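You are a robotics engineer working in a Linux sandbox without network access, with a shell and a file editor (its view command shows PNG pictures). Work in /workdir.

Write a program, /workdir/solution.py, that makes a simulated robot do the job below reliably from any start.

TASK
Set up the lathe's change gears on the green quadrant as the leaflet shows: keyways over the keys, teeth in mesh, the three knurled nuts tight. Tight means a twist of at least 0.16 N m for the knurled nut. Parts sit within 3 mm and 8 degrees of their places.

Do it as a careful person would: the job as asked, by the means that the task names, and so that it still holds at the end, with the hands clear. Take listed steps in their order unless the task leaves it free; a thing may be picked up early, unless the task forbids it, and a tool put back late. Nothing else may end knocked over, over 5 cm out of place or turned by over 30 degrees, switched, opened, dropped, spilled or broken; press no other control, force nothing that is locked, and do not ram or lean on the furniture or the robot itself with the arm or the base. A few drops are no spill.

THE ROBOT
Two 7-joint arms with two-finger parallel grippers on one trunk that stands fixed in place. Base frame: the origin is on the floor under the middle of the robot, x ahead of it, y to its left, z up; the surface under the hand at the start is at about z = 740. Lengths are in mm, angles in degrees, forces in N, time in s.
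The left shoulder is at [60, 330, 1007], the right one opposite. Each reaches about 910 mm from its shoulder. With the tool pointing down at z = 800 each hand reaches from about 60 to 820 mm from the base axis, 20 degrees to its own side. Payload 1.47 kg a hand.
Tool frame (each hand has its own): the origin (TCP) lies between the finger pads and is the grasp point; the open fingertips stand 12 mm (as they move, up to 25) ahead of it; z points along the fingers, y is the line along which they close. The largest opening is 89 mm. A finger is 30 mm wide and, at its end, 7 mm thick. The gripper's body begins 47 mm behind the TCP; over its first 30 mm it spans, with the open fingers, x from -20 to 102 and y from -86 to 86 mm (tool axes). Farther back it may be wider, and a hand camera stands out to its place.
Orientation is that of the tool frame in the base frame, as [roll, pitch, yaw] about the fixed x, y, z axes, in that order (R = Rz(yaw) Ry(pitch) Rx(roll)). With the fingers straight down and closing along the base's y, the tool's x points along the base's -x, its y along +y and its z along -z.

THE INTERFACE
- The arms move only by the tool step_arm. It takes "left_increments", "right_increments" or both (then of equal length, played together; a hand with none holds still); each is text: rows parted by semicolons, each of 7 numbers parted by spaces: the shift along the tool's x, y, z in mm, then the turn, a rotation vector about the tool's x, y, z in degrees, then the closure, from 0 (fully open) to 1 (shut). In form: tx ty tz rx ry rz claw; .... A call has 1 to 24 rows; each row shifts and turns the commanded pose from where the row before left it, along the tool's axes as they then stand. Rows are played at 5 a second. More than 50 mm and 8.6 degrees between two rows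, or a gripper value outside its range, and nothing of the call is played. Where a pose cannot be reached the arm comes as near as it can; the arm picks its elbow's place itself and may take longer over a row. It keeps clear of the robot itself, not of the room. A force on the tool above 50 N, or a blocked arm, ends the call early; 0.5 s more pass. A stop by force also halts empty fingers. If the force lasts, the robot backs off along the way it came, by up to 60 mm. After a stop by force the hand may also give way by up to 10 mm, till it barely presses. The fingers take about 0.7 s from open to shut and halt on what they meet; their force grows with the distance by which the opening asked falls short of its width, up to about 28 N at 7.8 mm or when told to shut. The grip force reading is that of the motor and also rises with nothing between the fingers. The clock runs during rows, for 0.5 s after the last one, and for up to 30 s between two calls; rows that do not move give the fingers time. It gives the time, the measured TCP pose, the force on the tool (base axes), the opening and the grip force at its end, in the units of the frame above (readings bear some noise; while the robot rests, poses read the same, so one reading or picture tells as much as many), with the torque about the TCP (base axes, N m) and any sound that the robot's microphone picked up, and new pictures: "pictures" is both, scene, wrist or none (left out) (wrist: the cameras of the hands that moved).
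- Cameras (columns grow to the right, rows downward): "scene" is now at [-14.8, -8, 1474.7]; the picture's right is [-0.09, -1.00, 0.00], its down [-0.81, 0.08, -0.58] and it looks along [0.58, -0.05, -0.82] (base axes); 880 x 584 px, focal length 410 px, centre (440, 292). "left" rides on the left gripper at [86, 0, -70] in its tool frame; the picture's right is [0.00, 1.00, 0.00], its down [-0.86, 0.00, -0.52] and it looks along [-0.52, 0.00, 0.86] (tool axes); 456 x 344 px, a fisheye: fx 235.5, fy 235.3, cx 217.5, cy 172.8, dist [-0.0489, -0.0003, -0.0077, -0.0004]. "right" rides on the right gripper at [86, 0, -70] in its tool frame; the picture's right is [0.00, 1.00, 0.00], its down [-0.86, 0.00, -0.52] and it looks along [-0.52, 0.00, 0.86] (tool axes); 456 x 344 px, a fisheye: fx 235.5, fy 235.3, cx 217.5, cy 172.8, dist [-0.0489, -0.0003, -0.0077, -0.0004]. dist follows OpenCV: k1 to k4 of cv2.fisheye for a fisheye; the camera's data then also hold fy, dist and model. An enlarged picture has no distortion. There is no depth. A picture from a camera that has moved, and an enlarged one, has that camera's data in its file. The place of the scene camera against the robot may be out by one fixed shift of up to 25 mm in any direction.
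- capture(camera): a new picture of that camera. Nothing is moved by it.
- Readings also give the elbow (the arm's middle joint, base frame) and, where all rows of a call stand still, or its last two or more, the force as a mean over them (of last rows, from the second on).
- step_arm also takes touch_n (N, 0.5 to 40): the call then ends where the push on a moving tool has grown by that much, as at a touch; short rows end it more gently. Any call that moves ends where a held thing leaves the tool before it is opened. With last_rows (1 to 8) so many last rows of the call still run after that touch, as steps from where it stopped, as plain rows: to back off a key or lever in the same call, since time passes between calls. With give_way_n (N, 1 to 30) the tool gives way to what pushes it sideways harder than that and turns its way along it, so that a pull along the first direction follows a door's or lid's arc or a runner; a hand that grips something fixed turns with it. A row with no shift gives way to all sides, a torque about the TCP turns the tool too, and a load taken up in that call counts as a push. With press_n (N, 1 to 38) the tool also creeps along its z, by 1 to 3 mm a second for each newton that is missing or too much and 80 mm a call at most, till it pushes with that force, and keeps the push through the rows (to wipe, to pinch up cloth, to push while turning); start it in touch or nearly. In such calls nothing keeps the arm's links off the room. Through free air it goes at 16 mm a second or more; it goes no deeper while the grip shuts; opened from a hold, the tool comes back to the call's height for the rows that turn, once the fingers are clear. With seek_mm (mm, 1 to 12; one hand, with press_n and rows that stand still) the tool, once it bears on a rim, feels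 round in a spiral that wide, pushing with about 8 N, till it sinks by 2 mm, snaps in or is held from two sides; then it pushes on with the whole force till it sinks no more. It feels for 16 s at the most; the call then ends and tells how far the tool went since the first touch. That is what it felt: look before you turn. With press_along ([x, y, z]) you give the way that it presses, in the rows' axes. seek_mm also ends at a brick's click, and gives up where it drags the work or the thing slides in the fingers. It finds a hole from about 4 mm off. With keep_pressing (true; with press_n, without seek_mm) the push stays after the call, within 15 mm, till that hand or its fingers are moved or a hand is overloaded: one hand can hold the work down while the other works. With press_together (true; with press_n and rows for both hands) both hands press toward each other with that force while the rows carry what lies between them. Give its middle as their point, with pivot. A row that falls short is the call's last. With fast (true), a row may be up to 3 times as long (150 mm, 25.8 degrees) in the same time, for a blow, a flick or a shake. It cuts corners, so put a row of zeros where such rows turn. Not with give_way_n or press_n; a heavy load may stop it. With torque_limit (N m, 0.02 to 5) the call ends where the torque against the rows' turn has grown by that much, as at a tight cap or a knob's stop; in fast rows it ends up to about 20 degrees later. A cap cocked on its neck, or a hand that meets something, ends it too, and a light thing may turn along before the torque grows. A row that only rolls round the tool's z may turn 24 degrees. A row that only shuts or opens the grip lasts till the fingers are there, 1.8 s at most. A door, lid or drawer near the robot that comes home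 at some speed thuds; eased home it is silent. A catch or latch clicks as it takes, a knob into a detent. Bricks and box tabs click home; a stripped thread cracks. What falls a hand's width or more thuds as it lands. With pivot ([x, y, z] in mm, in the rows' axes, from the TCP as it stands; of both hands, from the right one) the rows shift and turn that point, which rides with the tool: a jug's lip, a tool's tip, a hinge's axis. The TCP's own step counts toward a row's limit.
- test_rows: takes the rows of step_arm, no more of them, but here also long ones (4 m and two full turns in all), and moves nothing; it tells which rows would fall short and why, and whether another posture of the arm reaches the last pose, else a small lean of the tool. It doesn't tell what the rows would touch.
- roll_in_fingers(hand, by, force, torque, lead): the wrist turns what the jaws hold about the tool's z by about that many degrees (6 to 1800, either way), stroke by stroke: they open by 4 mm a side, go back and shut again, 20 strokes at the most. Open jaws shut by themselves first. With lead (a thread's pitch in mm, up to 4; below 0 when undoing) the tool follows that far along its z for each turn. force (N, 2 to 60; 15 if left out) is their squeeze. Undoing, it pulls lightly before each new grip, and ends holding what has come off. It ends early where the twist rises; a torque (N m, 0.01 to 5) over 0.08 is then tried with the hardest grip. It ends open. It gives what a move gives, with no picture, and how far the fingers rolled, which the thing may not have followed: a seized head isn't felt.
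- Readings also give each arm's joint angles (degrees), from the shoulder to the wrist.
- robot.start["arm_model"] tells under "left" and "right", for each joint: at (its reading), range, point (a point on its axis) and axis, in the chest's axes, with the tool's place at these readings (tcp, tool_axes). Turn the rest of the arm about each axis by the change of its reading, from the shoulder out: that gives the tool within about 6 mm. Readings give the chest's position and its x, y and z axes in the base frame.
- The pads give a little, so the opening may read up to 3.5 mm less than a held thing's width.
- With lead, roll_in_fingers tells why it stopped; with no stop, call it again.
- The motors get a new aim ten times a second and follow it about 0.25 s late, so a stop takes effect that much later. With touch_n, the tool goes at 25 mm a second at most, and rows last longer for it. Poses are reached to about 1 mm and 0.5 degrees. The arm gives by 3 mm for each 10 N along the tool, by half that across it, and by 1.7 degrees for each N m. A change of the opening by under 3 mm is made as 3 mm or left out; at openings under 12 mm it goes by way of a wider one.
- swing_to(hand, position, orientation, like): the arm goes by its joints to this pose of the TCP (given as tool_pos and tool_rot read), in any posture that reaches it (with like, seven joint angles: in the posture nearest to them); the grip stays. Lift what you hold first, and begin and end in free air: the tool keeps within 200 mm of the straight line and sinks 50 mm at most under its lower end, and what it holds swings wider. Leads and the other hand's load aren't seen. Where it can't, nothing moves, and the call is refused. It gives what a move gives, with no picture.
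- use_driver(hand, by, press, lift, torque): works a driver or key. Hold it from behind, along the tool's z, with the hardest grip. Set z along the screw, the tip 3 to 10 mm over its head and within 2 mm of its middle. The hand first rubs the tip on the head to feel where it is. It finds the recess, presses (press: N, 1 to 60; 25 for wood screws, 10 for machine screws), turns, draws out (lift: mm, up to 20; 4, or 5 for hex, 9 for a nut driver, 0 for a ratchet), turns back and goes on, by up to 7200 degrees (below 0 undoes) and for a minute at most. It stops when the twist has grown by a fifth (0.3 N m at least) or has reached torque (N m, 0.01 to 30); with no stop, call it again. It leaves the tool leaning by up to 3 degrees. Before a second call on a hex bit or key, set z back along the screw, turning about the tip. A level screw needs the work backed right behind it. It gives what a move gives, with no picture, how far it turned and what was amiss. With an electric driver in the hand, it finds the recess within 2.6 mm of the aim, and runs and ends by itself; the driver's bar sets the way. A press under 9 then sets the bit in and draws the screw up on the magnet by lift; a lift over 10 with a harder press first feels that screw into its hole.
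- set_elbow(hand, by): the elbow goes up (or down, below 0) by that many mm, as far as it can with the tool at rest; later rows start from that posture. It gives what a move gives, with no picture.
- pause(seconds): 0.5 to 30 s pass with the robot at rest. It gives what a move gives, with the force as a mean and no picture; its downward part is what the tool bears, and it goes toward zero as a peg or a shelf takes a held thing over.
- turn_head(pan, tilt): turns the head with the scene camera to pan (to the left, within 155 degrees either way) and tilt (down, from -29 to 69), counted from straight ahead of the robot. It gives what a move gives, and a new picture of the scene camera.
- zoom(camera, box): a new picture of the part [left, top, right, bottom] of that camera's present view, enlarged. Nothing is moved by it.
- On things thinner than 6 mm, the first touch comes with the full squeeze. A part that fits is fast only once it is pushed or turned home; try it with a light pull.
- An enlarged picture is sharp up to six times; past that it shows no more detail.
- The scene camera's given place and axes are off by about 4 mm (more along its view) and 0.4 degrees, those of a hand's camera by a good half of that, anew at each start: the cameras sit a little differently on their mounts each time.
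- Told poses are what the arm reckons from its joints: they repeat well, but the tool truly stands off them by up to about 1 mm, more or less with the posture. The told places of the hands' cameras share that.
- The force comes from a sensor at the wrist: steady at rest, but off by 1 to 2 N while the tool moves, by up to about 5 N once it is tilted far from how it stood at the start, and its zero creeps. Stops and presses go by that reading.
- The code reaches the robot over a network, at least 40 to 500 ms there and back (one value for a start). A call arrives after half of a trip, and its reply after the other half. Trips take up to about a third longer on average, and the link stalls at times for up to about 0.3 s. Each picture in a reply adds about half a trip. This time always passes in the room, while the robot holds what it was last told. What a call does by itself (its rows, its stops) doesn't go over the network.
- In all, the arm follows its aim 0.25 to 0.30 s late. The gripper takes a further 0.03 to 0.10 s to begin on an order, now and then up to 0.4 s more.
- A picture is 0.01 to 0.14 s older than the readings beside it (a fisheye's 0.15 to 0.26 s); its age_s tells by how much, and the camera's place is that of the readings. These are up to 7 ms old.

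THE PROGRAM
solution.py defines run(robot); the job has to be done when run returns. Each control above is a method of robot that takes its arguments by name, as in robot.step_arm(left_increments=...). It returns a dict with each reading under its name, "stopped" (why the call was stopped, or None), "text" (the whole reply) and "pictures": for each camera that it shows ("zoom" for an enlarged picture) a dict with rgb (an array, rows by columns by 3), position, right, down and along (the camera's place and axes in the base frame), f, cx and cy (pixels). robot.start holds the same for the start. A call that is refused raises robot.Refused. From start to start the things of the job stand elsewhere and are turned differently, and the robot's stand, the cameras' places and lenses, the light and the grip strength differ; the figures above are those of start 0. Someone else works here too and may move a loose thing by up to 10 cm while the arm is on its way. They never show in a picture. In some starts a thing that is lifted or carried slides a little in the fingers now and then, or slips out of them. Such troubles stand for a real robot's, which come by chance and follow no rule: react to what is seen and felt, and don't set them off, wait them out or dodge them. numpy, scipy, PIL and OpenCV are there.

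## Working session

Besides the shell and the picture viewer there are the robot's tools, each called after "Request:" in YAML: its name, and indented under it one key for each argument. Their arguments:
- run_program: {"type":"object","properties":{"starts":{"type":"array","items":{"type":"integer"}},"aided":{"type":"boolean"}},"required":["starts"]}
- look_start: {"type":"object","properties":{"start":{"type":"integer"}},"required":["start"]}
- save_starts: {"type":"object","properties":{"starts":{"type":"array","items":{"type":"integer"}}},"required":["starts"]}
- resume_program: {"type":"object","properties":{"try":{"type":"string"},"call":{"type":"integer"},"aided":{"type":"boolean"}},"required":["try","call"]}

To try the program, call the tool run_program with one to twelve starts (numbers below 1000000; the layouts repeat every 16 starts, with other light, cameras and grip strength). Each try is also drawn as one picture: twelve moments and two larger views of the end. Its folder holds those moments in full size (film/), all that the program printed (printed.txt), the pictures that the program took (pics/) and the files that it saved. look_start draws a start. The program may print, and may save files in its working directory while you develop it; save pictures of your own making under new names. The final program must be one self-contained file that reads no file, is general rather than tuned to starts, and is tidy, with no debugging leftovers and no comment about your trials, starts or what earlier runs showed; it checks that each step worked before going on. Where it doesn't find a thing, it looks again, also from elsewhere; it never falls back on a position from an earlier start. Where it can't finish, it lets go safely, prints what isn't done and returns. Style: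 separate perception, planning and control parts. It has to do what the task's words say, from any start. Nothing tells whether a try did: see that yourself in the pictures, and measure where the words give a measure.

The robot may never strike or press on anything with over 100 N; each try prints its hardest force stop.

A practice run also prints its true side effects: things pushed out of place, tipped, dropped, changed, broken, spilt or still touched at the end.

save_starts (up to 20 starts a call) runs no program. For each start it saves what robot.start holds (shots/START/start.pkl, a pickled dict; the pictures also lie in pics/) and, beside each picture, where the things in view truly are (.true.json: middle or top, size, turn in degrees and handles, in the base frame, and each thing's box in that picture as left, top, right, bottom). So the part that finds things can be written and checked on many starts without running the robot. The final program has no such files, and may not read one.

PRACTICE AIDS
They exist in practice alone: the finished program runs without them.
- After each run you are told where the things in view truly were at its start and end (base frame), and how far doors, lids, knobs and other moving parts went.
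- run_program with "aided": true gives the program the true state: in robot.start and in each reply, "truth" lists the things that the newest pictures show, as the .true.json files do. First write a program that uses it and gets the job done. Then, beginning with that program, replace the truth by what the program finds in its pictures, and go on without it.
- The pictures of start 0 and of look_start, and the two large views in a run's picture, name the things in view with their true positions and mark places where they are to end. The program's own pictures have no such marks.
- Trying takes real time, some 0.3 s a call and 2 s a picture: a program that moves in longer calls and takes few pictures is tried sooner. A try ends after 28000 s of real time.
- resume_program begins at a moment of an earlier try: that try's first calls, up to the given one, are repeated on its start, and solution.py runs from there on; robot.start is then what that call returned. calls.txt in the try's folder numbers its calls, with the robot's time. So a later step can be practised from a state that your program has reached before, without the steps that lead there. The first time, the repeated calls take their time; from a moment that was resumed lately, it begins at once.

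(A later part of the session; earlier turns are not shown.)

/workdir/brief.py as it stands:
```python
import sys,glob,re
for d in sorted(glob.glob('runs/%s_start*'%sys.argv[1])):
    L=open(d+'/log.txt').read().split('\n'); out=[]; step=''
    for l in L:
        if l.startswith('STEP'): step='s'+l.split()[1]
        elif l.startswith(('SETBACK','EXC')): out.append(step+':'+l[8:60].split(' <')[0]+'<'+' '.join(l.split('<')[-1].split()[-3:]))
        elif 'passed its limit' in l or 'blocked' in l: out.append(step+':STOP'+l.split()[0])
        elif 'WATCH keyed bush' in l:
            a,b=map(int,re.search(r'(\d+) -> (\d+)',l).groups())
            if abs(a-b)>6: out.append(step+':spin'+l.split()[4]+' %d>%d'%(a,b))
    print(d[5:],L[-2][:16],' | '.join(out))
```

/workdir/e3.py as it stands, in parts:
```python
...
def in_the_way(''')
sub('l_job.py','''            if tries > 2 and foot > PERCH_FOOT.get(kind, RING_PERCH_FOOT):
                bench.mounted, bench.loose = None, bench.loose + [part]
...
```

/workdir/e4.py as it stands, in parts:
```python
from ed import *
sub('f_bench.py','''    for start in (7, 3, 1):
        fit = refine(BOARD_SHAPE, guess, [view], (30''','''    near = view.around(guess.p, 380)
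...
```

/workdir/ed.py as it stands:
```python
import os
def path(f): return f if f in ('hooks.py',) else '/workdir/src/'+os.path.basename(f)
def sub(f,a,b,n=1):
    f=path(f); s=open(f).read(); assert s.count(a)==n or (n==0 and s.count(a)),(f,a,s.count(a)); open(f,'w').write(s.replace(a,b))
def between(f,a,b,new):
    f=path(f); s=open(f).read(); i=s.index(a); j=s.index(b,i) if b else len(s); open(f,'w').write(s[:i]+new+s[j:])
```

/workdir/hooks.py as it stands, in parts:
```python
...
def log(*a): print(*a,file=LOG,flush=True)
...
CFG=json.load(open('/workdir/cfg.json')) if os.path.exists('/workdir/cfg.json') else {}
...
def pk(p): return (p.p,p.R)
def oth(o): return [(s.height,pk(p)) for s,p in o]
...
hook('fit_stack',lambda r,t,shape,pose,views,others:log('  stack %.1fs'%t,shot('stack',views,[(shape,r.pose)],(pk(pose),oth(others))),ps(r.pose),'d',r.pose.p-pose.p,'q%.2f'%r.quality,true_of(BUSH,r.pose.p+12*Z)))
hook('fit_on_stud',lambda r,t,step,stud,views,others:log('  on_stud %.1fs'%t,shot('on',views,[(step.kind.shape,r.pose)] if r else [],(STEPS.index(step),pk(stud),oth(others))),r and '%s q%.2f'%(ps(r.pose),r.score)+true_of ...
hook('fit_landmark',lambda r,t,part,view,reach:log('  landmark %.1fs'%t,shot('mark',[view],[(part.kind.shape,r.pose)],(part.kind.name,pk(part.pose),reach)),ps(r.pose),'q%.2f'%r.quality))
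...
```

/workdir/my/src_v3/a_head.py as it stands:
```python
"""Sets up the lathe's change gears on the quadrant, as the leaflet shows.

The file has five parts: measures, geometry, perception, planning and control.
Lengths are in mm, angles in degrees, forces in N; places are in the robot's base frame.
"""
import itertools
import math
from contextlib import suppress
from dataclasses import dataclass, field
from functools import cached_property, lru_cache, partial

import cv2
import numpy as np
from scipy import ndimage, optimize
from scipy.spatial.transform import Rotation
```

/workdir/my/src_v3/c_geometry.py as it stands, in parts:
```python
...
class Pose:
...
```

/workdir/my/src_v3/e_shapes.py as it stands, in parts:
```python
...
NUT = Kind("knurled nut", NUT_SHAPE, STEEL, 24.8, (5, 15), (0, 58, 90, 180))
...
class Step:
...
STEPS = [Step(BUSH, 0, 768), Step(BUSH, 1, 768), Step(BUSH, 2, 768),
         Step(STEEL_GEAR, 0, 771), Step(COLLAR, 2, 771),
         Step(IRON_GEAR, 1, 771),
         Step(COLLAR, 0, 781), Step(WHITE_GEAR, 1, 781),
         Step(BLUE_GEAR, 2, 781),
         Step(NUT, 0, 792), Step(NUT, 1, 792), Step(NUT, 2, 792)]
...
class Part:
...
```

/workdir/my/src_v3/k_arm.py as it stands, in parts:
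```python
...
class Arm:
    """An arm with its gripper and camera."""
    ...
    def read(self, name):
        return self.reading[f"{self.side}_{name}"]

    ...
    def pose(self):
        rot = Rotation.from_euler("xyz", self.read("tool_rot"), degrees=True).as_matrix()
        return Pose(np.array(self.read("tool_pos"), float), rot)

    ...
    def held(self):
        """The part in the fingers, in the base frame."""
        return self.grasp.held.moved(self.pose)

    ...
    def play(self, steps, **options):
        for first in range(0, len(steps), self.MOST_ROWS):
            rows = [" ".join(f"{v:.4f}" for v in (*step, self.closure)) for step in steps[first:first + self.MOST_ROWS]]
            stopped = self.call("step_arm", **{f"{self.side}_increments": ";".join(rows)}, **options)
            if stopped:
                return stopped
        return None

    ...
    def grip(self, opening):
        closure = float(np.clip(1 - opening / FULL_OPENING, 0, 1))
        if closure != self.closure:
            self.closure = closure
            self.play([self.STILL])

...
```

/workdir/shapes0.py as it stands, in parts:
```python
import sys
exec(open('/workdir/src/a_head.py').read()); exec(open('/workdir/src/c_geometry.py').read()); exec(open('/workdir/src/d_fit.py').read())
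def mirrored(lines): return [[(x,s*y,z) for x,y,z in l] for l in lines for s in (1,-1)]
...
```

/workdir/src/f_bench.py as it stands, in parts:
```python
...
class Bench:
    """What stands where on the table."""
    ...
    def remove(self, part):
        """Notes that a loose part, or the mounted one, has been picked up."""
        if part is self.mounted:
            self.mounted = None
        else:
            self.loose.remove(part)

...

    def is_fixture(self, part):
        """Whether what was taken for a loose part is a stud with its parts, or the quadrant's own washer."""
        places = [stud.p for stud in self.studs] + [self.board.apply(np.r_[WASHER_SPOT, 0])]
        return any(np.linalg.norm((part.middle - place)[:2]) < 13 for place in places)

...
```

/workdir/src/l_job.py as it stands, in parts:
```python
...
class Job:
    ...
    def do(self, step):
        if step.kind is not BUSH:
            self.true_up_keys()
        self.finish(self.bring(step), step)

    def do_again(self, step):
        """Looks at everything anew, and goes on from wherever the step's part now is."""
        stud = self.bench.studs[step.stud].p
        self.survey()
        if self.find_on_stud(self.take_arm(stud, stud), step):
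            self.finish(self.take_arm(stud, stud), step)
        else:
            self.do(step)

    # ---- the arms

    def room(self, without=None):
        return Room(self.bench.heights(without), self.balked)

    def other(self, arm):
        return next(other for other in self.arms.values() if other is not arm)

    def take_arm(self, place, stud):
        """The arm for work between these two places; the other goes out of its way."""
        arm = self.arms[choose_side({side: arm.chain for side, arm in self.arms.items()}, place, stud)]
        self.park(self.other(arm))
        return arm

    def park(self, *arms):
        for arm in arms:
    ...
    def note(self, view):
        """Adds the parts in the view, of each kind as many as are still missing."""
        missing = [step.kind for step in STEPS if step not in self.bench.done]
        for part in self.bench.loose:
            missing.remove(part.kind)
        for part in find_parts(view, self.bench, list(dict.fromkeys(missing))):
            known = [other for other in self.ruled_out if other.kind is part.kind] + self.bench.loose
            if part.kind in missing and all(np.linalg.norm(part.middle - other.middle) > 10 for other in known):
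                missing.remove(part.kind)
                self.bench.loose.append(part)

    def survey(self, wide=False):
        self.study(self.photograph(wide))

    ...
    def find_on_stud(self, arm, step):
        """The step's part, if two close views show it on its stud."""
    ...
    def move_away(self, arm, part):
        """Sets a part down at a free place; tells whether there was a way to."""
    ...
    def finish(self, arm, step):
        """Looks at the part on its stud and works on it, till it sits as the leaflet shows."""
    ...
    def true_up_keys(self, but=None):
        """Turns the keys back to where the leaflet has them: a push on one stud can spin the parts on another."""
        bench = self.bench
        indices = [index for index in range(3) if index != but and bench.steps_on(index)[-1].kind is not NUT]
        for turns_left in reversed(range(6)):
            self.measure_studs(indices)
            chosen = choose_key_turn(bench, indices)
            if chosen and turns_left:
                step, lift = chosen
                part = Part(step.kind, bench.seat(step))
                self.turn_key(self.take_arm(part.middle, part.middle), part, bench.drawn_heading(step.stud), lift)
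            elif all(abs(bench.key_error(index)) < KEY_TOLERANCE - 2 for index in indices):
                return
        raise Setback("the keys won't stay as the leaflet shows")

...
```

```bash
cd /workdir && cat > e5.py <<'EOF'
from ed import *
between('l_job.py','    def do_again(self, step):','    # ---- the arms','''    def do_again(self, step):
        """Looks at everything anew, and goes on from wherever the step's part now is."""
        stud = self.bench.studs[step.stud].p
        self.survey()
        arm = self.take_arm(stud, stud)
        if self.find_on_stud(arm, step):
            return self.finish(arm, step)
        if step.kind in self.bench.missing():
            self.clear_other_studs(step)
        self.do(step)

    def clear_other_studs(self, step):
        """Takes the step's part off a wrong stud, if it has fallen onto one."""
        bench = self.bench
        for index, stud in enumerate(bench.studs):
            free_from = min((s.foot for s in STEPS if s.stud == index and s not in bench.done), default=None)
            if index != step.stud and free_from:
                arm = self.take_arm(stud.p, stud.p)
                part = self.find_on_stud(arm, Step(step.kind, index, free_from))
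                if part and part.pose.p[2] > free_from - 3 and self.move_away(arm, part):
                    return
        bench.mounted = None

''')
sub('l_job.py','''        missing = [step.kind for step in STEPS if step not in self.bench.done]
        for part in self.bench.loose:
            missing.remove(part.kind)
''','''        missing = self.bench.missing()
''')
sub('f_bench.py','''    def is_fixture(self, part):''','''    def missing(self):
        """The kinds of the parts that are neither in their places nor known to lie loose."""
        kinds = Counter(step.kind for step in STEPS if step not in self.done)
        return list((kinds - Counter(part.kind for part in self.loose)).elements())

    def is_fixture(self, part):''')
sub('a_head.py','import math\n','import math\nfrom collections import Counter\n')
sub('l_job.py','"""Turns the keys back to where the leaflet has them: a push on one stud can spin the parts on another."""','"""Turns the keys back to where the leaflet has them, since the bushes are free to spin on their studs."""')
sub('hooks.py','(STEPS.index(step),pk(stud),oth(others))','(STEPS.index(step) if step in STEPS else (step.kind.name,step.stud,step.foot),pk(stud),oth(others))')
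s=open('hooks.py').read()
s+='''
import random
RNG=random.Random(); DROPPED=[]
def maybe_drop(arm,p,tag):
    if arm.grasp and DROPPED.count(len(JOB[0].bench.done))<1 and RNG.random()<p:
        DROPPED.append(len(JOB[0].bench.done)); log('DROP',tag,arm.grasp.held.kind.name,arm.held.middle); arm.grip(arm.grasp.width+8); arm.play([arm.STILL]*3); arm.grip(0)
if CFG.get('drop'):
    _look,_swing=Arm.look,Arm.swing
    def look(self,point,span,in_tool=False):
        if in_tool: maybe_drop(self,CFG['drop'],'sight')
        return _look(self,point,span,in_tool)
    def swing(self,*a): _swing(self,*a); maybe_drop(self,CFG['drop']/4,'swing')
    Arm.look,Arm.swing=look,swing
'''
open('hooks.py','w').write(s)
sub('../brief.py','x','x',0) if 0 else None
s=open('brief.py').read().replace("        elif 'passed its","        elif l.startswith('DROP'): out.append(step+':'+l[:22])\n        elif 'passed its")
open('brief.py','w').write(s)
EOF
python3 e5.py && grep -n "class Kind" -B1 src/e_shapes.py && ./build.sh && echo '{"drop":0.25}' > cfg.json && python3 -c "
exec(open('lib.py').read())
B=Bench(Pose(np.zeros(3))); B.done=STEPS[:4]; B.loose=[Part(NUT,Pose(np.zeros(3)))]; print([k.name for k in B.missing()])"
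```

```text
47-@dataclass(eq=False)
48:class Kind:
2183 solution.py
['collar', 'collar', '27-tooth iron gear', '20-tooth white gear', '24-tooth blue gear', 'knurled nut', 'knurled nut']
```

Request:
run_program:
  starts: [62,64,65,66,67,68,70,74,75,76]
  aided: true

```text
start 62: the program ran to its end; ended at 2305 s after 940 calls; force stops 0; side effects: none; picture: runs/030_start62/film.png
truly, at the start (base frame, mm): keyed bush middle [541.0, 80.0, 766.0], turned -56.0 degrees; keyed bush middle [709.0, -7.0, 766.0], turned 149.0 degrees; keyed bush middle [526.0, 8.0, 766.0], turned 104.0 degrees; small steel gear middle [660.0, -245.0, 766.0], turned -90.0 degrees; large iron gear middle [655.0, 85.0, 766.0], turned -90.0 degrees; white nylon gear middle [660.0, -5.0, 766.0], turned -90.0 degrees; blue nylon gear middle [655.0, -325.0, 766.0], turned -90.0 degrees; spacer collar middle [677.0, -85.0, 766.0], turned -90.0 degrees; spacer collar middle [677.0, -155.0, 766.0], turned -90.0 degrees; knurled nut middle [501.0, -129.0, 752.0], turned 91.0 degrees; knurled nut middle [484.0, -399.0, 747.0], turned 75.0 degrees; knurled nut middle [729.0, -269.0, 753.0], turned 83.0 degrees; gear quadrant middle [590.0, -120.0, 777.0], turned -90.0 degrees; change gears kit board middle [615.0, -120.0, 752.0], turned -90.0 degrees; orange t-shirt middle [584.0, -522.0, 777.0], its own corners (two of the hem, then the upper outer ends) [[512.0, -521.0, 741.0], [583.0, -508.0, 742.0], [636.0, -611.0, 741.0], [535.0, -448.0, 742.0]], the middle of its top edge [673.0, -533.0, 745.0], 18% lying open
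truly, at the end (base frame, mm): keyed bush middle [590.0, -164.0, 780.0], turned -82.0 degrees; keyed bush middle [590.0, -119.0, 780.0], turned -90.0 degrees; keyed bush middle [590.0, -76.0, 780.0], turned -90.0 degrees; small steel gear middle [590.0, -76.0, 776.0], turned -89.0 degrees; large iron gear middle [590.0, -120.0, 776.0], turned -90.0 degrees; white nylon gear middle [590.0, -119.0, 786.0], turned -89.0 degrees; blue nylon gear middle [590.0, -164.0, 786.0], turned 98.0 degrees; spacer collar middle [590.0, -76.0, 786.0], turned -90.0 degrees; knurled nut middle [590.0, -76.0, 800.0], turned -142.0 degrees; knurled nut middle [590.0, -164.0, 800.0], turned -98.0 degrees; knurled nut middle [590.0, -120.0, 800.0], turned -59.0 degrees; orange t-shirt middle [584.0, -522.0, 777.0], its own corners (two of the hem, then the upper outer ends) [[512.0, -521.0, 741.0], [583.0, -508.0, 742.0], [636.0, -611.0, 741.0], [535.0, -448.0, 742.0]], the middle of its top edge [673.0, -533.0, 745.0], 18% lying open; gear quadrant middle [590.0, -120.0, 777.0], turned -90.0 degrees; change gears kit board middle [615.0, -120.0, 752.0], turned -90.0 degrees
keyed bush on stud 3: the part isn't where it was seen
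24-tooth blue gear on stud 3: the part slipped out of the fingers
knurled nut on stud 3: the part slipped out of the fingers

start 64: the program ran to its end; ended at 2190 s after 1100 calls; force stops 0; side effects: none; picture: runs/030_start64/film.png
truly, at the start (base frame, mm): keyed bush middle [438.0, 228.0, 752.0], turned 135.0 degrees; keyed bush middle [452.0, 145.0, 752.0], turned -102.0 degrees; keyed bush middle [432.0, -101.0, 752.0], turned 70.0 degrees; small steel gear middle [610.0, -145.0, 766.0], turned -90.0 degrees; large iron gear middle [605.0, 185.0, 766.0], turned -90.0 degrees; white nylon gear middle [610.0, 95.0, 766.0], turned -90.0 degrees; blue nylon gear middle [605.0, -225.0, 766.0], turned -90.0 degrees; spacer collar middle [627.0, 15.0, 766.0], turned -90.0 degrees; spacer collar middle [627.0, -55.0, 766.0], turned -90.0 degrees; knurled nut middle [474.0, -218.0, 761.0], turned -35.0 degrees; knurled nut middle [633.0, -98.0, 761.0], turned 9.0 degrees; knurled nut middle [554.0, -288.0, 747.0], turned -103.0 degrees; orange t-shirt middle [534.0, -422.0, 777.0], its own corners (two of the hem, then the upper outer ends) [[462.0, -421.0, 741.0], [533.0, -408.0, 742.0], [586.0, -511.0, 741.0], [485.0, -348.0, 742.0]], the middle of its top edge [623.0, -433.0, 745.0], 18% lying open; gear quadrant middle [540.0, -20.0, 777.0], turned -90.0 degrees; change gears kit board middle [565.0, -20.0, 752.0], turned -90.0 degrees
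truly, at the end (base frame, mm): keyed bush middle [540.0, -64.0, 780.0], turned -86.0 degrees; keyed bush middle [539.0, 23.0, 780.0], turned -95.0 degrees; keyed bush middle [540.0, -20.0, 780.0], turned -89.0 degrees; small steel gear middle [540.0, 23.0, 776.0], turned -94.0 degrees; large iron gear middle [540.0, -20.0, 776.0], turned -88.0 degrees; white nylon gear middle [540.0, -20.0, 786.0], turned -88.0 degrees; blue nylon gear middle [540.0, -64.0, 786.0], turned -85.0 degrees; spacer collar middle [539.0, 24.0, 786.0], turned -95.0 degrees; spacer collar middle [540.0, -64.0, 776.0], turned -86.0 degrees; knurled nut middle [540.0, -20.0, 800.0], turned 174.0 degrees; knurled nut middle [540.0, 23.0, 800.0], turned -73.0 degrees; knurled nut middle [540.0, -64.0, 800.0], turned 33.0 degrees; orange t-shirt middle [534.0, -422.0, 777.0], its own corners (two of the hem, then the upper outer ends) [[462.0, -421.0, 741.0], [533.0, -408.0, 742.0], [586.0, -511.0, 741.0], [485.0, -348.0, 742.0]], the middle of its top edge [623.0, -433.0, 745.0], 18% lying open
left arm: the robot refused a move (it found no way there; nothing moved)
keyed bush on stud 1: the part slipped out of the fingers
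keyed bush on stud 2: the part slipped out of the fingers
16-tooth steel gear on stud 1: the part slipped out of the fingers
20-tooth white gear on stud 2: the part slipped out of the fingers
knurled nut on stud 1: the part slipped out of the fingers

start 65: the program ran to its end; ended at 1375 s after 955 calls; force stops 0; side effects: none; picture: runs/030_start65/film.png
truly, at the start (base frame, mm): keyed bush middle [480.0, 129.0, 766.0], turned 178.0 degrees; keyed bush middle [432.0, -101.0, 752.0], turned -164.0 degrees; keyed bush middle [479.0, -34.0, 766.0], turned 96.0 degrees; small steel gear middle [610.0, -245.0, 766.0], turned -90.0 degrees; large iron gear middle [605.0, 85.0, 766.0], turned -90.0 degrees; white nylon gear middle [610.0, -5.0, 766.0], turned -90.0 degrees; blue nylon gear middle [605.0, -325.0, 766.0], turned -90.0 degrees; spacer collar middle [627.0, -85.0, 766.0], turned -90.0 degrees; spacer collar middle [627.0, -155.0, 766.0], turned -90.0 degrees; knurled nut middle [467.0, -296.0, 761.0], turned 94.0 degrees; knurled nut middle [496.0, 25.0, 761.0], turned -137.0 degrees; knurled nut middle [556.0, -261.0, 761.0], turned 8.0 degrees; gear quadrant middle [540.0, -120.0, 777.0], turned -90.0 degrees; change gears kit board middle [565.0, -120.0, 752.0], turned -90.0 degrees; orange t-shirt middle [534.0, -522.0, 777.0], its own corners (two of the hem, then the upper outer ends) [[462.0, -521.0, 741.0], [533.0, -508.0, 742.0], [586.0, -611.0, 741.0], [485.0, -448.0, 742.0]], the middle of its top edge [623.0, -533.0, 745.0], 18% lying open; gear train leaflet middle [795.0, -109.0, 873.0], turned -91.0 degrees
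truly, at the end (base frame, mm): keyed bush middle [540.0, -164.0, 780.0], turned -82.0 degrees; keyed bush middle [539.0, -120.0, 780.0], turned -90.0 degrees; keyed bush middle [539.0, -77.0, 780.0], turned -89.0 degrees; small steel gear middle [539.0, -77.0, 776.0], turned -89.0 degrees; large iron gear middle [539.0, -120.0, 776.0], turned -89.0 degrees; white nylon gear middle [538.0, -72.0, 796.0], turned -90.0 degrees; blue nylon gear middle [605.0, -325.0, 766.0], turned -90.0 degrees; spacer collar middle [540.0, -164.0, 776.0], turned -82.0 degrees; spacer collar middle [539.0, -77.0, 786.0], turned -89.0 degrees; knurled nut middle [467.0, -296.0, 761.0], turned 94.0 degrees; knurled nut middle [496.0, 25.0, 761.0], turned -137.0 degrees; knurled nut middle [556.0, -261.0, 761.0], turned 8.0 degrees; orange t-shirt middle [534.0, -522.0, 777.0], its own corners (two of the hem, then the upper outer ends) [[462.0, -521.0, 741.0], [533.0, -508.0, 742.0], [586.0, -611.0, 741.0], [485.0, -448.0, 742.0]], the middle of its top edge [623.0, -533.0, 745.0], 18% lying open; gear quadrant middle [540.0, -120.0, 777.0], turned -90.0 degrees; change gears kit board middle [565.0, -120.0, 752.0], turned -90.0 degrees
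keyed bush on stud 2: the part slipped out of the fingers
keyed bush on stud 2: no way was found to take the part upright
20-tooth white gear on stud 2: the part slipped out of the fingers
20-tooth white gear on stud 2: stud 1 can't be made out
20-tooth white gear on stud 2: stud 1 can't be made out
20-tooth white gear on stud 2: stud 1 can't be made out
20-tooth white gear on stud 2: stud 1 can't be made out
20-tooth white gear on stud 2: stud 1 can't be made out
20-tooth white gear on stud 2: stud 1 can't be made out
20-tooth white gear on stud 2: stud 1 can't be made out
20-tooth white gear on stud 2: stud 1 can't be made out
20-tooth white gear on stud 2: stud 1 can't be made out
20-tooth white gear on stud 2: stud 1 can't be made out
20-tooth white gear on stud 2: stud 1 can't be made out
Stopped at 20-tooth white gear on stud 2, which failed 12 times. Not done: 20-tooth white gear on stud 2, 24-tooth blue gear on stud 3, knurled nut on stud 1, knurled nut on stud 2, knurled nut on stud 3.

start 66: the program ran to its end; ended at 2196 s after 1031 calls; force stops 0; side effects: none; picture: runs/030_start66/film.png
truly, at the start (base frame, mm): keyed bush middle [742.0, 119.0, 750.0], turned 76.0 degrees; keyed bush middle [519.0, -11.0, 766.0], turned 152.0 degrees; keyed bush middle [470.0, -208.0, 752.0], turned -20.0 degrees; small steel gear middle [660.0, -145.0, 766.0], turned -90.0 degrees; large iron gear middle [655.0, 185.0, 766.0], turned -90.0 degrees; white nylon gear middle [660.0, 95.0, 766.0], turned -90.0 degrees; blue nylon gear middle [655.0, -225.0, 766.0], turned -90.0 degrees; spacer collar middle [677.0, 15.0, 766.0], turned -90.0 degrees; spacer collar middle [677.0, -55.0, 766.0], turned -90.0 degrees; knurled nut middle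 [485.0, 52.0, 747.0], turned 133.0 degrees; knurled nut middle [461.0, -50.0, 747.0], turned -82.0 degrees; knurled nut middle [489.0, -255.0, 747.0], turned 92.0 degrees; gear quadrant middle [590.0, -20.0, 777.0], turned -90.0 degrees; change gears kit board middle [615.0, -20.0, 752.0], turned -90.0 degrees
truly, at the end (base frame, mm): keyed bush middle [590.0, -20.0, 780.0], turned -90.0 degrees; keyed bush middle [589.0, 23.0, 780.0], turned -90.0 degrees; keyed bush middle [589.0, -64.0, 780.0], turned -81.0 degrees; small steel gear middle [590.0, 23.0, 776.0], turned -90.0 degrees; large iron gear middle [590.0, -20.0, 776.0], turned -89.0 degrees; white nylon gear middle [589.0, -20.0, 786.0], turned -90.0 degrees; blue nylon gear middle [589.0, -64.0, 786.0], turned -84.0 degrees; spacer collar middle [589.0, 23.0, 786.0], turned -93.0 degrees; knurled nut middle [590.0, 23.0, 800.0], turned -82.0 degrees; knurled nut middle [590.0, -20.0, 800.0], turned -19.0 degrees; knurled nut middle [590.0, -64.0, 800.0], turned -13.0 degrees; orange t-shirt middle [584.0, -422.0, 777.0], its own corners (two of the hem, then the upper outer ends) [[513.0, -421.0, 741.0], [583.0, -408.0, 742.0], [636.0, -511.0, 741.0], [535.0, -347.0, 742.0]], the middle of its top edge [673.0, -433.0, 745.0], 18% lying open
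left arm: the robot refused a move (it found no way there; nothing moved)
keyed bush on stud 2: the fingers didn't get hold of the part
knurled nut on stud 1: the part isn't where it was seen
knurled nut on stud 1: the part slipped out of the fingers
knurled nut on stud 1: the part slipped out of the fingers

start 67: the program ran to its end; ended at 1882 s after 1125 calls; force stops 0; side effects: none; picture: runs/030_start67/film.png
truly, at the start (base frame, mm): keyed bush middle [538.0, 57.0, 766.0], turned 72.0 degrees; keyed bush middle [497.0, 210.0, 752.0], turned 49.0 degrees; keyed bush middle [529.0, -45.0, 766.0], turned 41.0 degrees; small steel gear middle [660.0, -145.0, 766.0], turned -90.0 degrees; large iron gear middle [655.0, 185.0, 766.0], turned -90.0 degrees; white nylon gear middle [660.0, 95.0, 766.0], turned -90.0 degrees; blue nylon gear middle [655.0, -225.0, 766.0], turned -90.0 degrees; spacer collar middle [677.0, 15.0, 766.0], turned -90.0 degrees; spacer collar middle [677.0, -55.0, 766.0], turned -90.0 degrees; knurled nut middle [730.0, -104.0, 752.0], turned 92.0 degrees; knurled nut middle [603.0, -221.0, 761.0], turned 95.0 degrees; knurled nut middle [471.0, -194.0, 747.0], turned -22.0 degrees; orange t-shirt middle [584.0, -422.0, 777.0], its own corners (two of the hem, then the upper outer ends) [[513.0, -421.0, 741.0], [583.0, -408.0, 742.0], [636.0, -511.0, 741.0], [535.0, -347.0, 742.0]], the middle of its top edge [673.0, -433.0, 745.0], 18% lying open; gear quadrant middle [590.0, -20.0, 777.0], turned -90.0 degrees; change gears kit board middle [615.0, -20.0, 752.0], turned -90.0 degrees
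truly, at the end (base frame, mm): keyed bush middle [589.0, 24.0, 780.0], turned -91.0 degrees; keyed bush middle [589.0, -64.0, 780.0], turned -81.0 degrees; keyed bush middle [590.0, -20.0, 780.0], turned -90.0 degrees; small steel gear middle [590.0, 24.0, 776.0], turned -90.0 degrees; large iron gear middle [590.0, -20.0, 776.0], turned -88.0 degrees; white nylon gear middle [589.0, 28.0, 796.0], turned -91.0 degrees; blue nylon gear middle [655.0, -225.0, 766.0], turned -90.0 degrees; spacer collar middle [589.0, -64.0, 776.0], turned -82.0 degrees; spacer collar middle [589.0, 24.0, 786.0], turned 89.0 degrees; knurled nut middle [730.0, -104.0, 752.0], turned 92.0 degrees; knurled nut middle [603.0, -221.0, 761.0], turned 95.0 degrees; knurled nut middle [471.0, -194.0, 747.0], turned -22.0 degrees; orange t-shirt middle [584.0, -422.0, 777.0], its own corners (two of the hem, then the upper outer ends) [[513.0, -421.0, 741.0], [583.0, -408.0, 742.0], [636.0, -511.0, 741.0], [535.0, -347.0, 742.0]], the middle of its top edge [673.0, -433.0, 745.0], 18% lying open
collar on stud 3: the part slipped out of the fingers
collar on stud 3: the part won't come to sit right
27-tooth iron gear on stud 2: the part slipped out of the fingers
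20-tooth white gear on stud 2: the part slipped out of the fingers
20-tooth white gear on stud 2: stud 1 can't be made out
20-tooth white gear on stud 2: stud 1 can't be made out
20-tooth white gear on stud 2: stud 1 can't be made out
20-tooth white gear on stud 2: stud 1 can't be made out
20-tooth white gear on stud 2: the part isn't on its stud
20-tooth white gear on stud 2: stud 1 can't be made out
20-tooth white gear on stud 2: stud 1 can't be made out
20-tooth white gear on stud 2: stud 1 can't be made out
20-tooth white gear on stud 2: stud 1 can't be made out
20-tooth white gear on stud 2: stud 1 can't be made out
20-tooth white gear on stud 2: stud 1 can't be made out
Stopped at 20-tooth white gear on stud 2, which failed 12 times. Not done: 20-tooth white gear on stud 2, 24-tooth blue gear on stud 3, knurled nut on stud 1, knurled nut on stud 2, knurled nut on stud 3.

start 68: the program ran to its end; ended at 1565 s after 1007 calls; force stops 0; side effects: none; picture: runs/030_start68/film.png
truly, at the start (base frame, mm): keyed bush middle [497.0, -44.0, 752.0], turned -102.0 degrees; keyed bush middle [543.0, 185.0, 766.0], turned -132.0 degrees; keyed bush middle [487.0, -187.0, 752.0], turned 77.0 degrees; small steel gear middle [660.0, -145.0, 766.0], turned -90.0 degrees; large iron gear middle [655.0, 185.0, 766.0], turned -90.0 degrees; white nylon gear middle [660.0, 95.0, 766.0], turned -90.0 degrees; blue nylon gear middle [655.0, -225.0, 766.0], turned -90.0 degrees; spacer collar middle [677.0, 15.0, 766.0], turned -90.0 degrees; spacer collar middle [677.0, -55.0, 766.0], turned -90.0 degrees; knurled nut middle [493.0, -293.0, 747.0], turned -67.0 degrees; knurled nut middle [574.0, -259.0, 761.0], turned -117.0 degrees; knurled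 nut middle [475.0, -237.0, 747.0], turned 45.0 degrees; orange t-shirt middle [584.0, -422.0, 777.0], its own corners (two of the hem, then the upper outer ends) [[513.0, -421.0, 741.0], [583.0, -408.0, 742.0], [636.0, -511.0, 741.0], [535.0, -347.0, 742.0]], the middle of its top edge [673.0, -433.0, 745.0], 18% lying open; gear quadrant middle [590.0, -20.0, 777.0], turned -90.0 degrees; change gears kit board middle [615.0, -20.0, 752.0], turned -90.0 degrees
truly, at the end (base frame, mm): keyed bush middle [590.0, 23.0, 780.0], turned -91.0 degrees; keyed bush middle [590.0, -64.0, 780.0], turned -81.0 degrees; keyed bush middle [590.0, -20.0, 780.0], turned -90.0 degrees; small steel gear middle [590.0, 23.0, 776.0], turned -91.0 degrees; large iron gear middle [590.0, -20.0, 776.0], turned -89.0 degrees; white nylon gear middle [590.0, -20.0, 786.0], turned -89.0 degrees; blue nylon gear middle [587.0, -20.0, 796.0], turned -83.0 degrees; spacer collar middle [590.0, 23.0, 786.0], turned -91.0 degrees; spacer collar middle [590.0, -64.0, 776.0], turned -83.0 degrees; knurled nut middle [493.0, -293.0, 747.0], turned -67.0 degrees; knurled nut middle [574.0, -259.0, 761.0], turned -117.0 degrees; knurled nut middle [475.0, -237.0, 747.0], turned 45.0 degrees; orange t-shirt middle [584.0, -422.0, 777.0], its own corners (two of the hem, then the upper outer ends) [[513.0, -421.0, 741.0], [583.0, -408.0, 742.0], [636.0, -511.0, 741.0], [535.0, -347.0, 742.0]], the middle of its top edge [673.0, -433.0, 745.0], 18% lying open
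16-tooth steel gear on stud 1: the part slipped out of the fingers
24-tooth blue gear on stud 3: the part slipped out of the fingers
24-tooth blue gear on stud 3: stud 2 can't be made out
24-tooth blue gear on stud 3: stud 2 can't be made out
24-tooth blue gear on stud 3: stud 2 can't be made out
24-tooth blue gear on stud 3: stud 2 can't be made out
24-tooth blue gear on stud 3: stud 2 can't be made out
24-tooth blue gear on stud 3: stud 2 can't be made out
24-tooth blue gear on stud 3: stud 2 can't be made out
24-tooth blue gear on stud 3: stud 2 can't be made out
24-tooth blue gear on stud 3: stud 2 can't be made out
24-tooth blue gear on stud 3: stud 2 can't be made out
24-tooth blue gear on stud 3: stud 2 can't be made out
Stopped at 24-tooth blue gear on stud 3, which failed 12 times. Not done: 24-tooth blue gear on stud 3, knurled nut on stud 1, knurled nut on stud 2, knurled nut on stud 3.

start 70: the program ran to its end; ended at 1591 s after 1028 calls; force stops 0; side effects: none; picture: runs/030_start70/film.png
truly, at the start (base frame, mm): keyed bush middle [526.0, 190.0, 766.0], turned -131.0 degrees; keyed bush middle [496.0, 148.0, 752.0], turned 82.0 degrees; keyed bush middle [483.0, 93.0, 752.0], turned 71.0 degrees; small steel gear middle [660.0, -145.0, 766.0], turned -90.0 degrees; large iron gear middle [655.0, 185.0, 766.0], turned -90.0 degrees; white nylon gear middle [660.0, 95.0, 766.0], turned -90.0 degrees; blue nylon gear middle [655.0, -225.0, 766.0], turned -90.0 degrees; spacer collar middle [677.0, 15.0, 766.0], turned -90.0 degrees; spacer collar middle [677.0, -55.0, 766.0], turned -90.0 degrees; knurled nut middle [694.0, -290.0, 747.0], turned 1.0 degrees; knurled nut middle [498.0, -104.0, 747.0], turned 81.0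 degrees; knurled nut middle [483.0, -218.0, 747.0], turned 37.0 degrees; gear quadrant middle [590.0, -20.0, 777.0], turned -90.0 degrees; change gears kit board middle [615.0, -20.0, 752.0], turned -90.0 degrees; orange t-shirt middle [584.0, -422.0, 777.0], its own corners (two of the hem, then the upper outer ends) [[512.0, -421.0, 741.0], [583.0, -408.0, 742.0], [636.0, -511.0, 741.0], [535.0, -348.0, 742.0]], the middle of its top edge [673.0, -433.0, 745.0], 18% lying open
truly, at the end (base frame, mm): keyed bush middle [589.0, -64.0, 780.0], turned -84.0 degrees; keyed bush middle [589.0, -20.0, 780.0], turned -90.0 degrees; keyed bush middle [589.0, 23.0, 780.0], turned -92.0 degrees; small steel gear middle [589.0, 23.0, 776.0], turned -90.0 degrees; large iron gear middle [589.0, -20.0, 776.0], turned -89.0 degrees; white nylon gear middle [588.0, 27.0, 796.0], turned -90.0 degrees; blue nylon gear middle [655.0, -225.0, 766.0], turned -90.0 degrees; spacer collar middle [589.0, 23.0, 786.0], turned -90.0 degrees; spacer collar middle [589.0, -64.0, 776.0], turned -83.0 degrees; knurled nut middle [694.0, -290.0, 747.0], turned 1.0 degrees; knurled nut middle [498.0, -104.0, 747.0], turned 81.0 degrees; knurled nut middle [483.0, -218.0, 747.0], turned 37.0 degrees; orange t-shirt middle [584.0, -422.0, 777.0], its own corners (two of the hem, then the upper outer ends) [[512.0, -421.0, 741.0], [583.0, -408.0, 742.0], [636.0, -511.0, 741.0], [535.0, -348.0, 742.0]], the middle of its top edge [673.0, -433.0, 745.0], 18% lying open
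keyed bush on stud 1: the part slipped out of the fingers
keyed bush on stud 1: no way was found to take the part upright
20-tooth white gear on stud 2: the part slipped out of the fingers
20-tooth white gear on stud 2: stud 1 can't be made out
20-tooth white gear on stud 2: stud 1 can't be made out
20-tooth white gear on stud 2: stud 1 can't be made out
20-tooth white gear on stud 2: stud 1 can't be made out
20-tooth white gear on stud 2: stud 1 can't be made out
20-tooth white gear on stud 2: stud 1 can't be made out
20-tooth white gear on stud 2: stud 1 can't be made out
20-tooth white gear on stud 2: stud 1 can't be made out
20-tooth white gear on stud 2: stud 1 can't be made out
20-tooth white gear on stud 2: stud 1 can't be made out
20-tooth white gear on stud 2: stud 1 can't be made out
Stopped at 20-tooth white gear on stud 2, which failed 12 times. Not done: 20-tooth white gear on stud 2, 24-tooth blue gear on stud 3, knurled nut on stud 1, knurled nut on stud 2, knurled nut on stud 3.

start 74: the program ran to its end; ended at 1864 s after 889 calls; force stops 1, the hardest at 50 N; side effects: none; picture: runs/030_start74/film.png
truly, at the start (base frame, mm): keyed bush middle [485.0, -15.0, 766.0], turned -96.0 degrees; keyed bush middle [552.0, 141.0, 766.0], turned -86.0 degrees; keyed bush middle [441.0, 94.0, 752.0], turned 5.0 degrees; small steel gear middle [610.0, -195.0, 766.0], turned -90.0 degrees; large iron gear middle [605.0, 135.0, 766.0], turned -90.0 degrees; white nylon gear middle [610.0, 45.0, 766.0], turned -90.0 degrees; blue nylon gear middle [605.0, -275.0, 766.0], turned -90.0 degrees; spacer collar middle [627.0, -35.0, 766.0], turned -90.0 degrees; spacer collar middle [627.0, -105.0, 766.0], turned -90.0 degrees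; knurled nut middle [549.0, -189.0, 761.0], turned -64.0 degrees; knurled nut middle [412.0, -98.0, 747.0], turned 124.0 degrees; knurled nut middle [453.0, -349.0, 747.0], turned -108.0 degrees; orange t-shirt middle [534.0, -472.0, 777.0], its own corners (two of the hem, then the upper outer ends) [[463.0, -471.0, 741.0], [533.0, -458.0, 742.0], [586.0, -561.0, 741.0], [485.0, -397.0, 742.0]], the middle of its top edge [623.0, -483.0, 745.0], 18% lying open; gear quadrant middle [540.0, -70.0, 777.0], turned -90.0 degrees; change gears kit board middle [565.0, -70.0, 752.0], turned -90.0 degrees
truly, at the end (base frame, mm): keyed bush middle [540.0, -27.0, 780.0], turned -90.0 degrees; keyed bush middle [540.0, -115.0, 780.0], turned -82.0 degrees; keyed bush middle [540.0, -71.0, 780.0], turned -91.0 degrees; small steel gear middle [540.0, -27.0, 776.0], turned -89.0 degrees; large iron gear middle [540.0, -71.0, 776.0], turned -91.0 degrees; white nylon gear middle [540.0, -71.0, 786.0], turned -92.0 degrees; blue nylon gear middle [540.0, -115.0, 786.0], turned -82.0 degrees; spacer collar middle [539.0, -27.0, 786.0], turned -90.0 degrees; spacer collar middle [540.0, -115.0, 776.0], turned -82.0 degrees; knurled nut middle [540.0, -70.0, 800.0], turned 72.0 degrees; knurled nut middle [540.0, -27.0, 800.0], turned 125.0 degrees; knurled nut middle [540.0, -115.0, 800.0], turned 68.0 degrees; orange t-shirt middle [534.0, -472.0, 777.0], its own corners (two of the hem, then the upper outer ends) [[463.0, -471.0, 741.0], [533.0, -458.0, 742.0], [586.0, -561.0, 741.0], [485.0, -397.0, 742.0]], the middle of its top edge [623.0, -483.0, 745.0], 18% lying open; gear quadrant middle [540.0, -70.0, 777.0], turned -90.0 degrees
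keyed bush on stud 2: the part slipped out of the fingers
20-tooth white gear on stud 2: the part slipped out of the fingers
24-tooth blue gear on stud 3: the part slipped out of the fingers
knurled nut on stud 1: the part slipped out of the fingers

start 75: the program ran to its end; ended at 1652 s after 955 calls; force stops 0; side effects: none; picture: runs/030_start75/film.png
truly, at the start (base frame, mm): keyed bush middle [583.0, 110.0, 766.0], turned -17.0 degrees; keyed bush middle [523.0, 39.0, 766.0], turned -77.0 degrees; keyed bush middle [470.0, -219.0, 752.0], turned 128.0 degrees; small steel gear middle [660.0, -245.0, 766.0], turned -90.0 degrees; large iron gear middle [655.0, 85.0, 766.0], turned -90.0 degrees; white nylon gear middle [660.0, -5.0, 766.0], turned -90.0 degrees; blue nylon gear middle [655.0, -325.0, 766.0], turned -90.0 degrees; spacer collar middle [677.0, -85.0, 766.0], turned -90.0 degrees; spacer collar middle [677.0, -155.0, 766.0], turned -90.0 degrees; knurled nut middle [589.0, -366.0, 761.0], turned -84.0 degrees; knurled nut middle [538.0, -115.0, 761.0], turned 87.0 degrees; knurled nut middle [516.0, -69.0, 761.0], turned 64.0 degrees; gear quadrant middle [590.0, -120.0, 777.0], turned -90.0 degrees; orange t-shirt middle [584.0, -522.0, 777.0], its own corners (two of the hem, then the upper outer ends) [[512.0, -521.0, 741.0], [583.0, -508.0, 742.0], [636.0, -611.0, 741.0], [535.0, -448.0, 742.0]], the middle of its top edge [673.0, -533.0, 745.0], 18% lying open; change gears kit board middle [615.0, -120.0, 752.0], turned -90.0 degrees
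truly, at the end (base frame, mm): keyed bush middle [589.0, -165.0, 780.0], turned -84.0 degrees; keyed bush middle [590.0, -76.0, 780.0], turned -92.0 degrees; keyed bush middle [590.0, -120.0, 780.0], turned -89.0 degrees; small steel gear middle [590.0, -76.0, 776.0], turned -91.0 degrees; large iron gear middle [590.0, -120.0, 776.0], turned -88.0 degrees; white nylon gear middle [590.0, -72.0, 796.0], turned -86.0 degrees; blue nylon gear middle [655.0, -325.0, 766.0], turned -90.0 degrees; spacer collar middle [589.0, -165.0, 776.0], turned -83.0 degrees; spacer collar middle [589.0, -76.0, 786.0], turned -90.0 degrees; knurled nut middle [589.0, -366.0, 761.0], turned -84.0 degrees; knurled nut middle [538.0, -115.0, 761.0], turned 87.0 degrees; knurled nut middle [516.0, -69.0, 761.0], turned 64.0 degrees; orange t-shirt middle [584.0, -522.0, 777.0], its own corners (two of the hem, then the upper outer ends) [[512.0, -521.0, 741.0], [583.0, -508.0, 742.0], [636.0, -611.0, 741.0], [535.0, -448.0, 742.0]], the middle of its top edge [673.0, -533.0, 745.0], 18% lying open; gear quadrant middle [590.0, -120.0, 777.0], turned -90.0 degrees; change gears kit board middle [615.0, -120.0, 752.0], turned -90.0 degrees
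keyed bush on stud 1: the part slipped out of the fingers
collar on stud 3: the part slipped out of the fingers
20-tooth white gear on stud 2: the part slipped out of the fingers
20-tooth white gear on stud 2: stud 1 can't be made out
20-tooth white gear on stud 2: stud 1 can't be made out
20-tooth white gear on stud 2: stud 1 can't be made out
20-tooth white gear on stud 2: stud 1 can't be made out
20-tooth white gear on stud 2: the part isn't on its stud
20-tooth white gear on stud 2: stud 1 can't be made out
20-tooth white gear on stud 2: stud 1 can't be made out
20-tooth white gear on stud 2: stud 1 can't be made out
20-tooth white gear on stud 2: stud 1 can't be made out
20-tooth white gear on stud 2: stud 1 can't be made out
20-tooth white gear on stud 2: stud 1 can't be made out
Stopped at 20-tooth white gear on stud 2, which failed 12 times. Not done: 20-tooth white gear on stud 2, 24-tooth blue gear on stud 3, knurled nut on stud 1, knurled nut on stud 2, knurled nut on stud 3.

start 76: the program ran to its end; ended at 2690 s after 1242 calls; force stops 0; side effects: none; picture: runs/030_start76/film.png
truly, at the start (base frame, mm): keyed bush middle [545.0, -48.0, 752.0], turned 161.0 degrees; keyed bush middle [571.0, 71.0, 766.0], turned 16.0 degrees; keyed bush middle [586.0, 21.0, 766.0], turned 78.0 degrees; small steel gear middle [710.0, -195.0, 766.0], turned -90.0 degrees; large iron gear middle [705.0, 135.0, 766.0], turned -90.0 degrees; white nylon gear middle [710.0, 45.0, 766.0], turned -90.0 degrees; blue nylon gear middle [705.0, -275.0, 766.0], turned -90.0 degrees; spacer collar middle [727.0, -35.0, 766.0], turned -90.0 degrees; spacer collar middle [727.0, -105.0, 766.0], turned -90.0 degrees; knurled nut middle [552.0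, -249.0, 747.0], turned 161.0 degrees; knurled nut middle [787.0, -158.0, 752.0], turned 95.0 degrees; knurled nut middle [549.0, -332.0, 747.0], turned -136.0 degrees; gear quadrant middle [640.0, -70.0, 777.0], turned -90.0 degrees; change gears kit board middle [665.0, -70.0, 752.0], turned -90.0 degrees
truly, at the end (base frame, mm): keyed bush middle [639.0, -71.0, 780.0], turned -90.0 degrees; keyed bush middle [639.0, -116.0, 780.0], turned -81.0 degrees; keyed bush middle [639.0, -28.0, 780.0], turned -92.0 degrees; small steel gear middle [640.0, -28.0, 776.0], turned -90.0 degrees; large iron gear middle [640.0, -72.0, 776.0], turned -91.0 degrees; white nylon gear middle [639.0, -72.0, 786.0], turned -91.0 degrees; blue nylon gear middle [639.0, -115.0, 786.0], turned 97.0 degrees; spacer collar middle [639.0, -28.0, 786.0], turned -94.0 degrees; spacer collar middle [639.0, -115.0, 776.0], turned -82.0 degrees; knurled nut middle [639.0, -71.0, 800.0], turned 68.0 degrees; knurled nut middle [639.0, -28.0, 800.0], turned 60.0 degrees; knurled nut middle [639.0, -116.0, 800.0], turned 132.0 degrees; orange t-shirt middle [634.0, -472.0, 777.0], its own corners (two of the hem, then the upper outer ends) [[562.0, -471.0, 741.0], [633.0, -458.0, 742.0], [686.0, -561.0, 741.0], [585.0, -398.0, 742.0]], the middle of its top edge [723.0, -483.0, 745.0], 18% lying open
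keyed bush on stud 3: the part slipped out of the fingers
27-tooth iron gear on stud 2: the part slipped out of the fingers
20-tooth white gear on stud 2: the part slipped out of the fingers
20-tooth white gear on stud 2: the part isn't on its stud
20-tooth white gear on stud 2: stud 1 can't be made out
20-tooth white gear on stud 2: stud 1 can't be made out
20-tooth white gear on stud 2: stud 1 can't be made out
20-tooth white gear on stud 2: the part isn't on its stud
20-tooth white gear on stud 2: the part isn't where it was seen
24-tooth blue gear on stud 3: the part slipped out of the fingers
```

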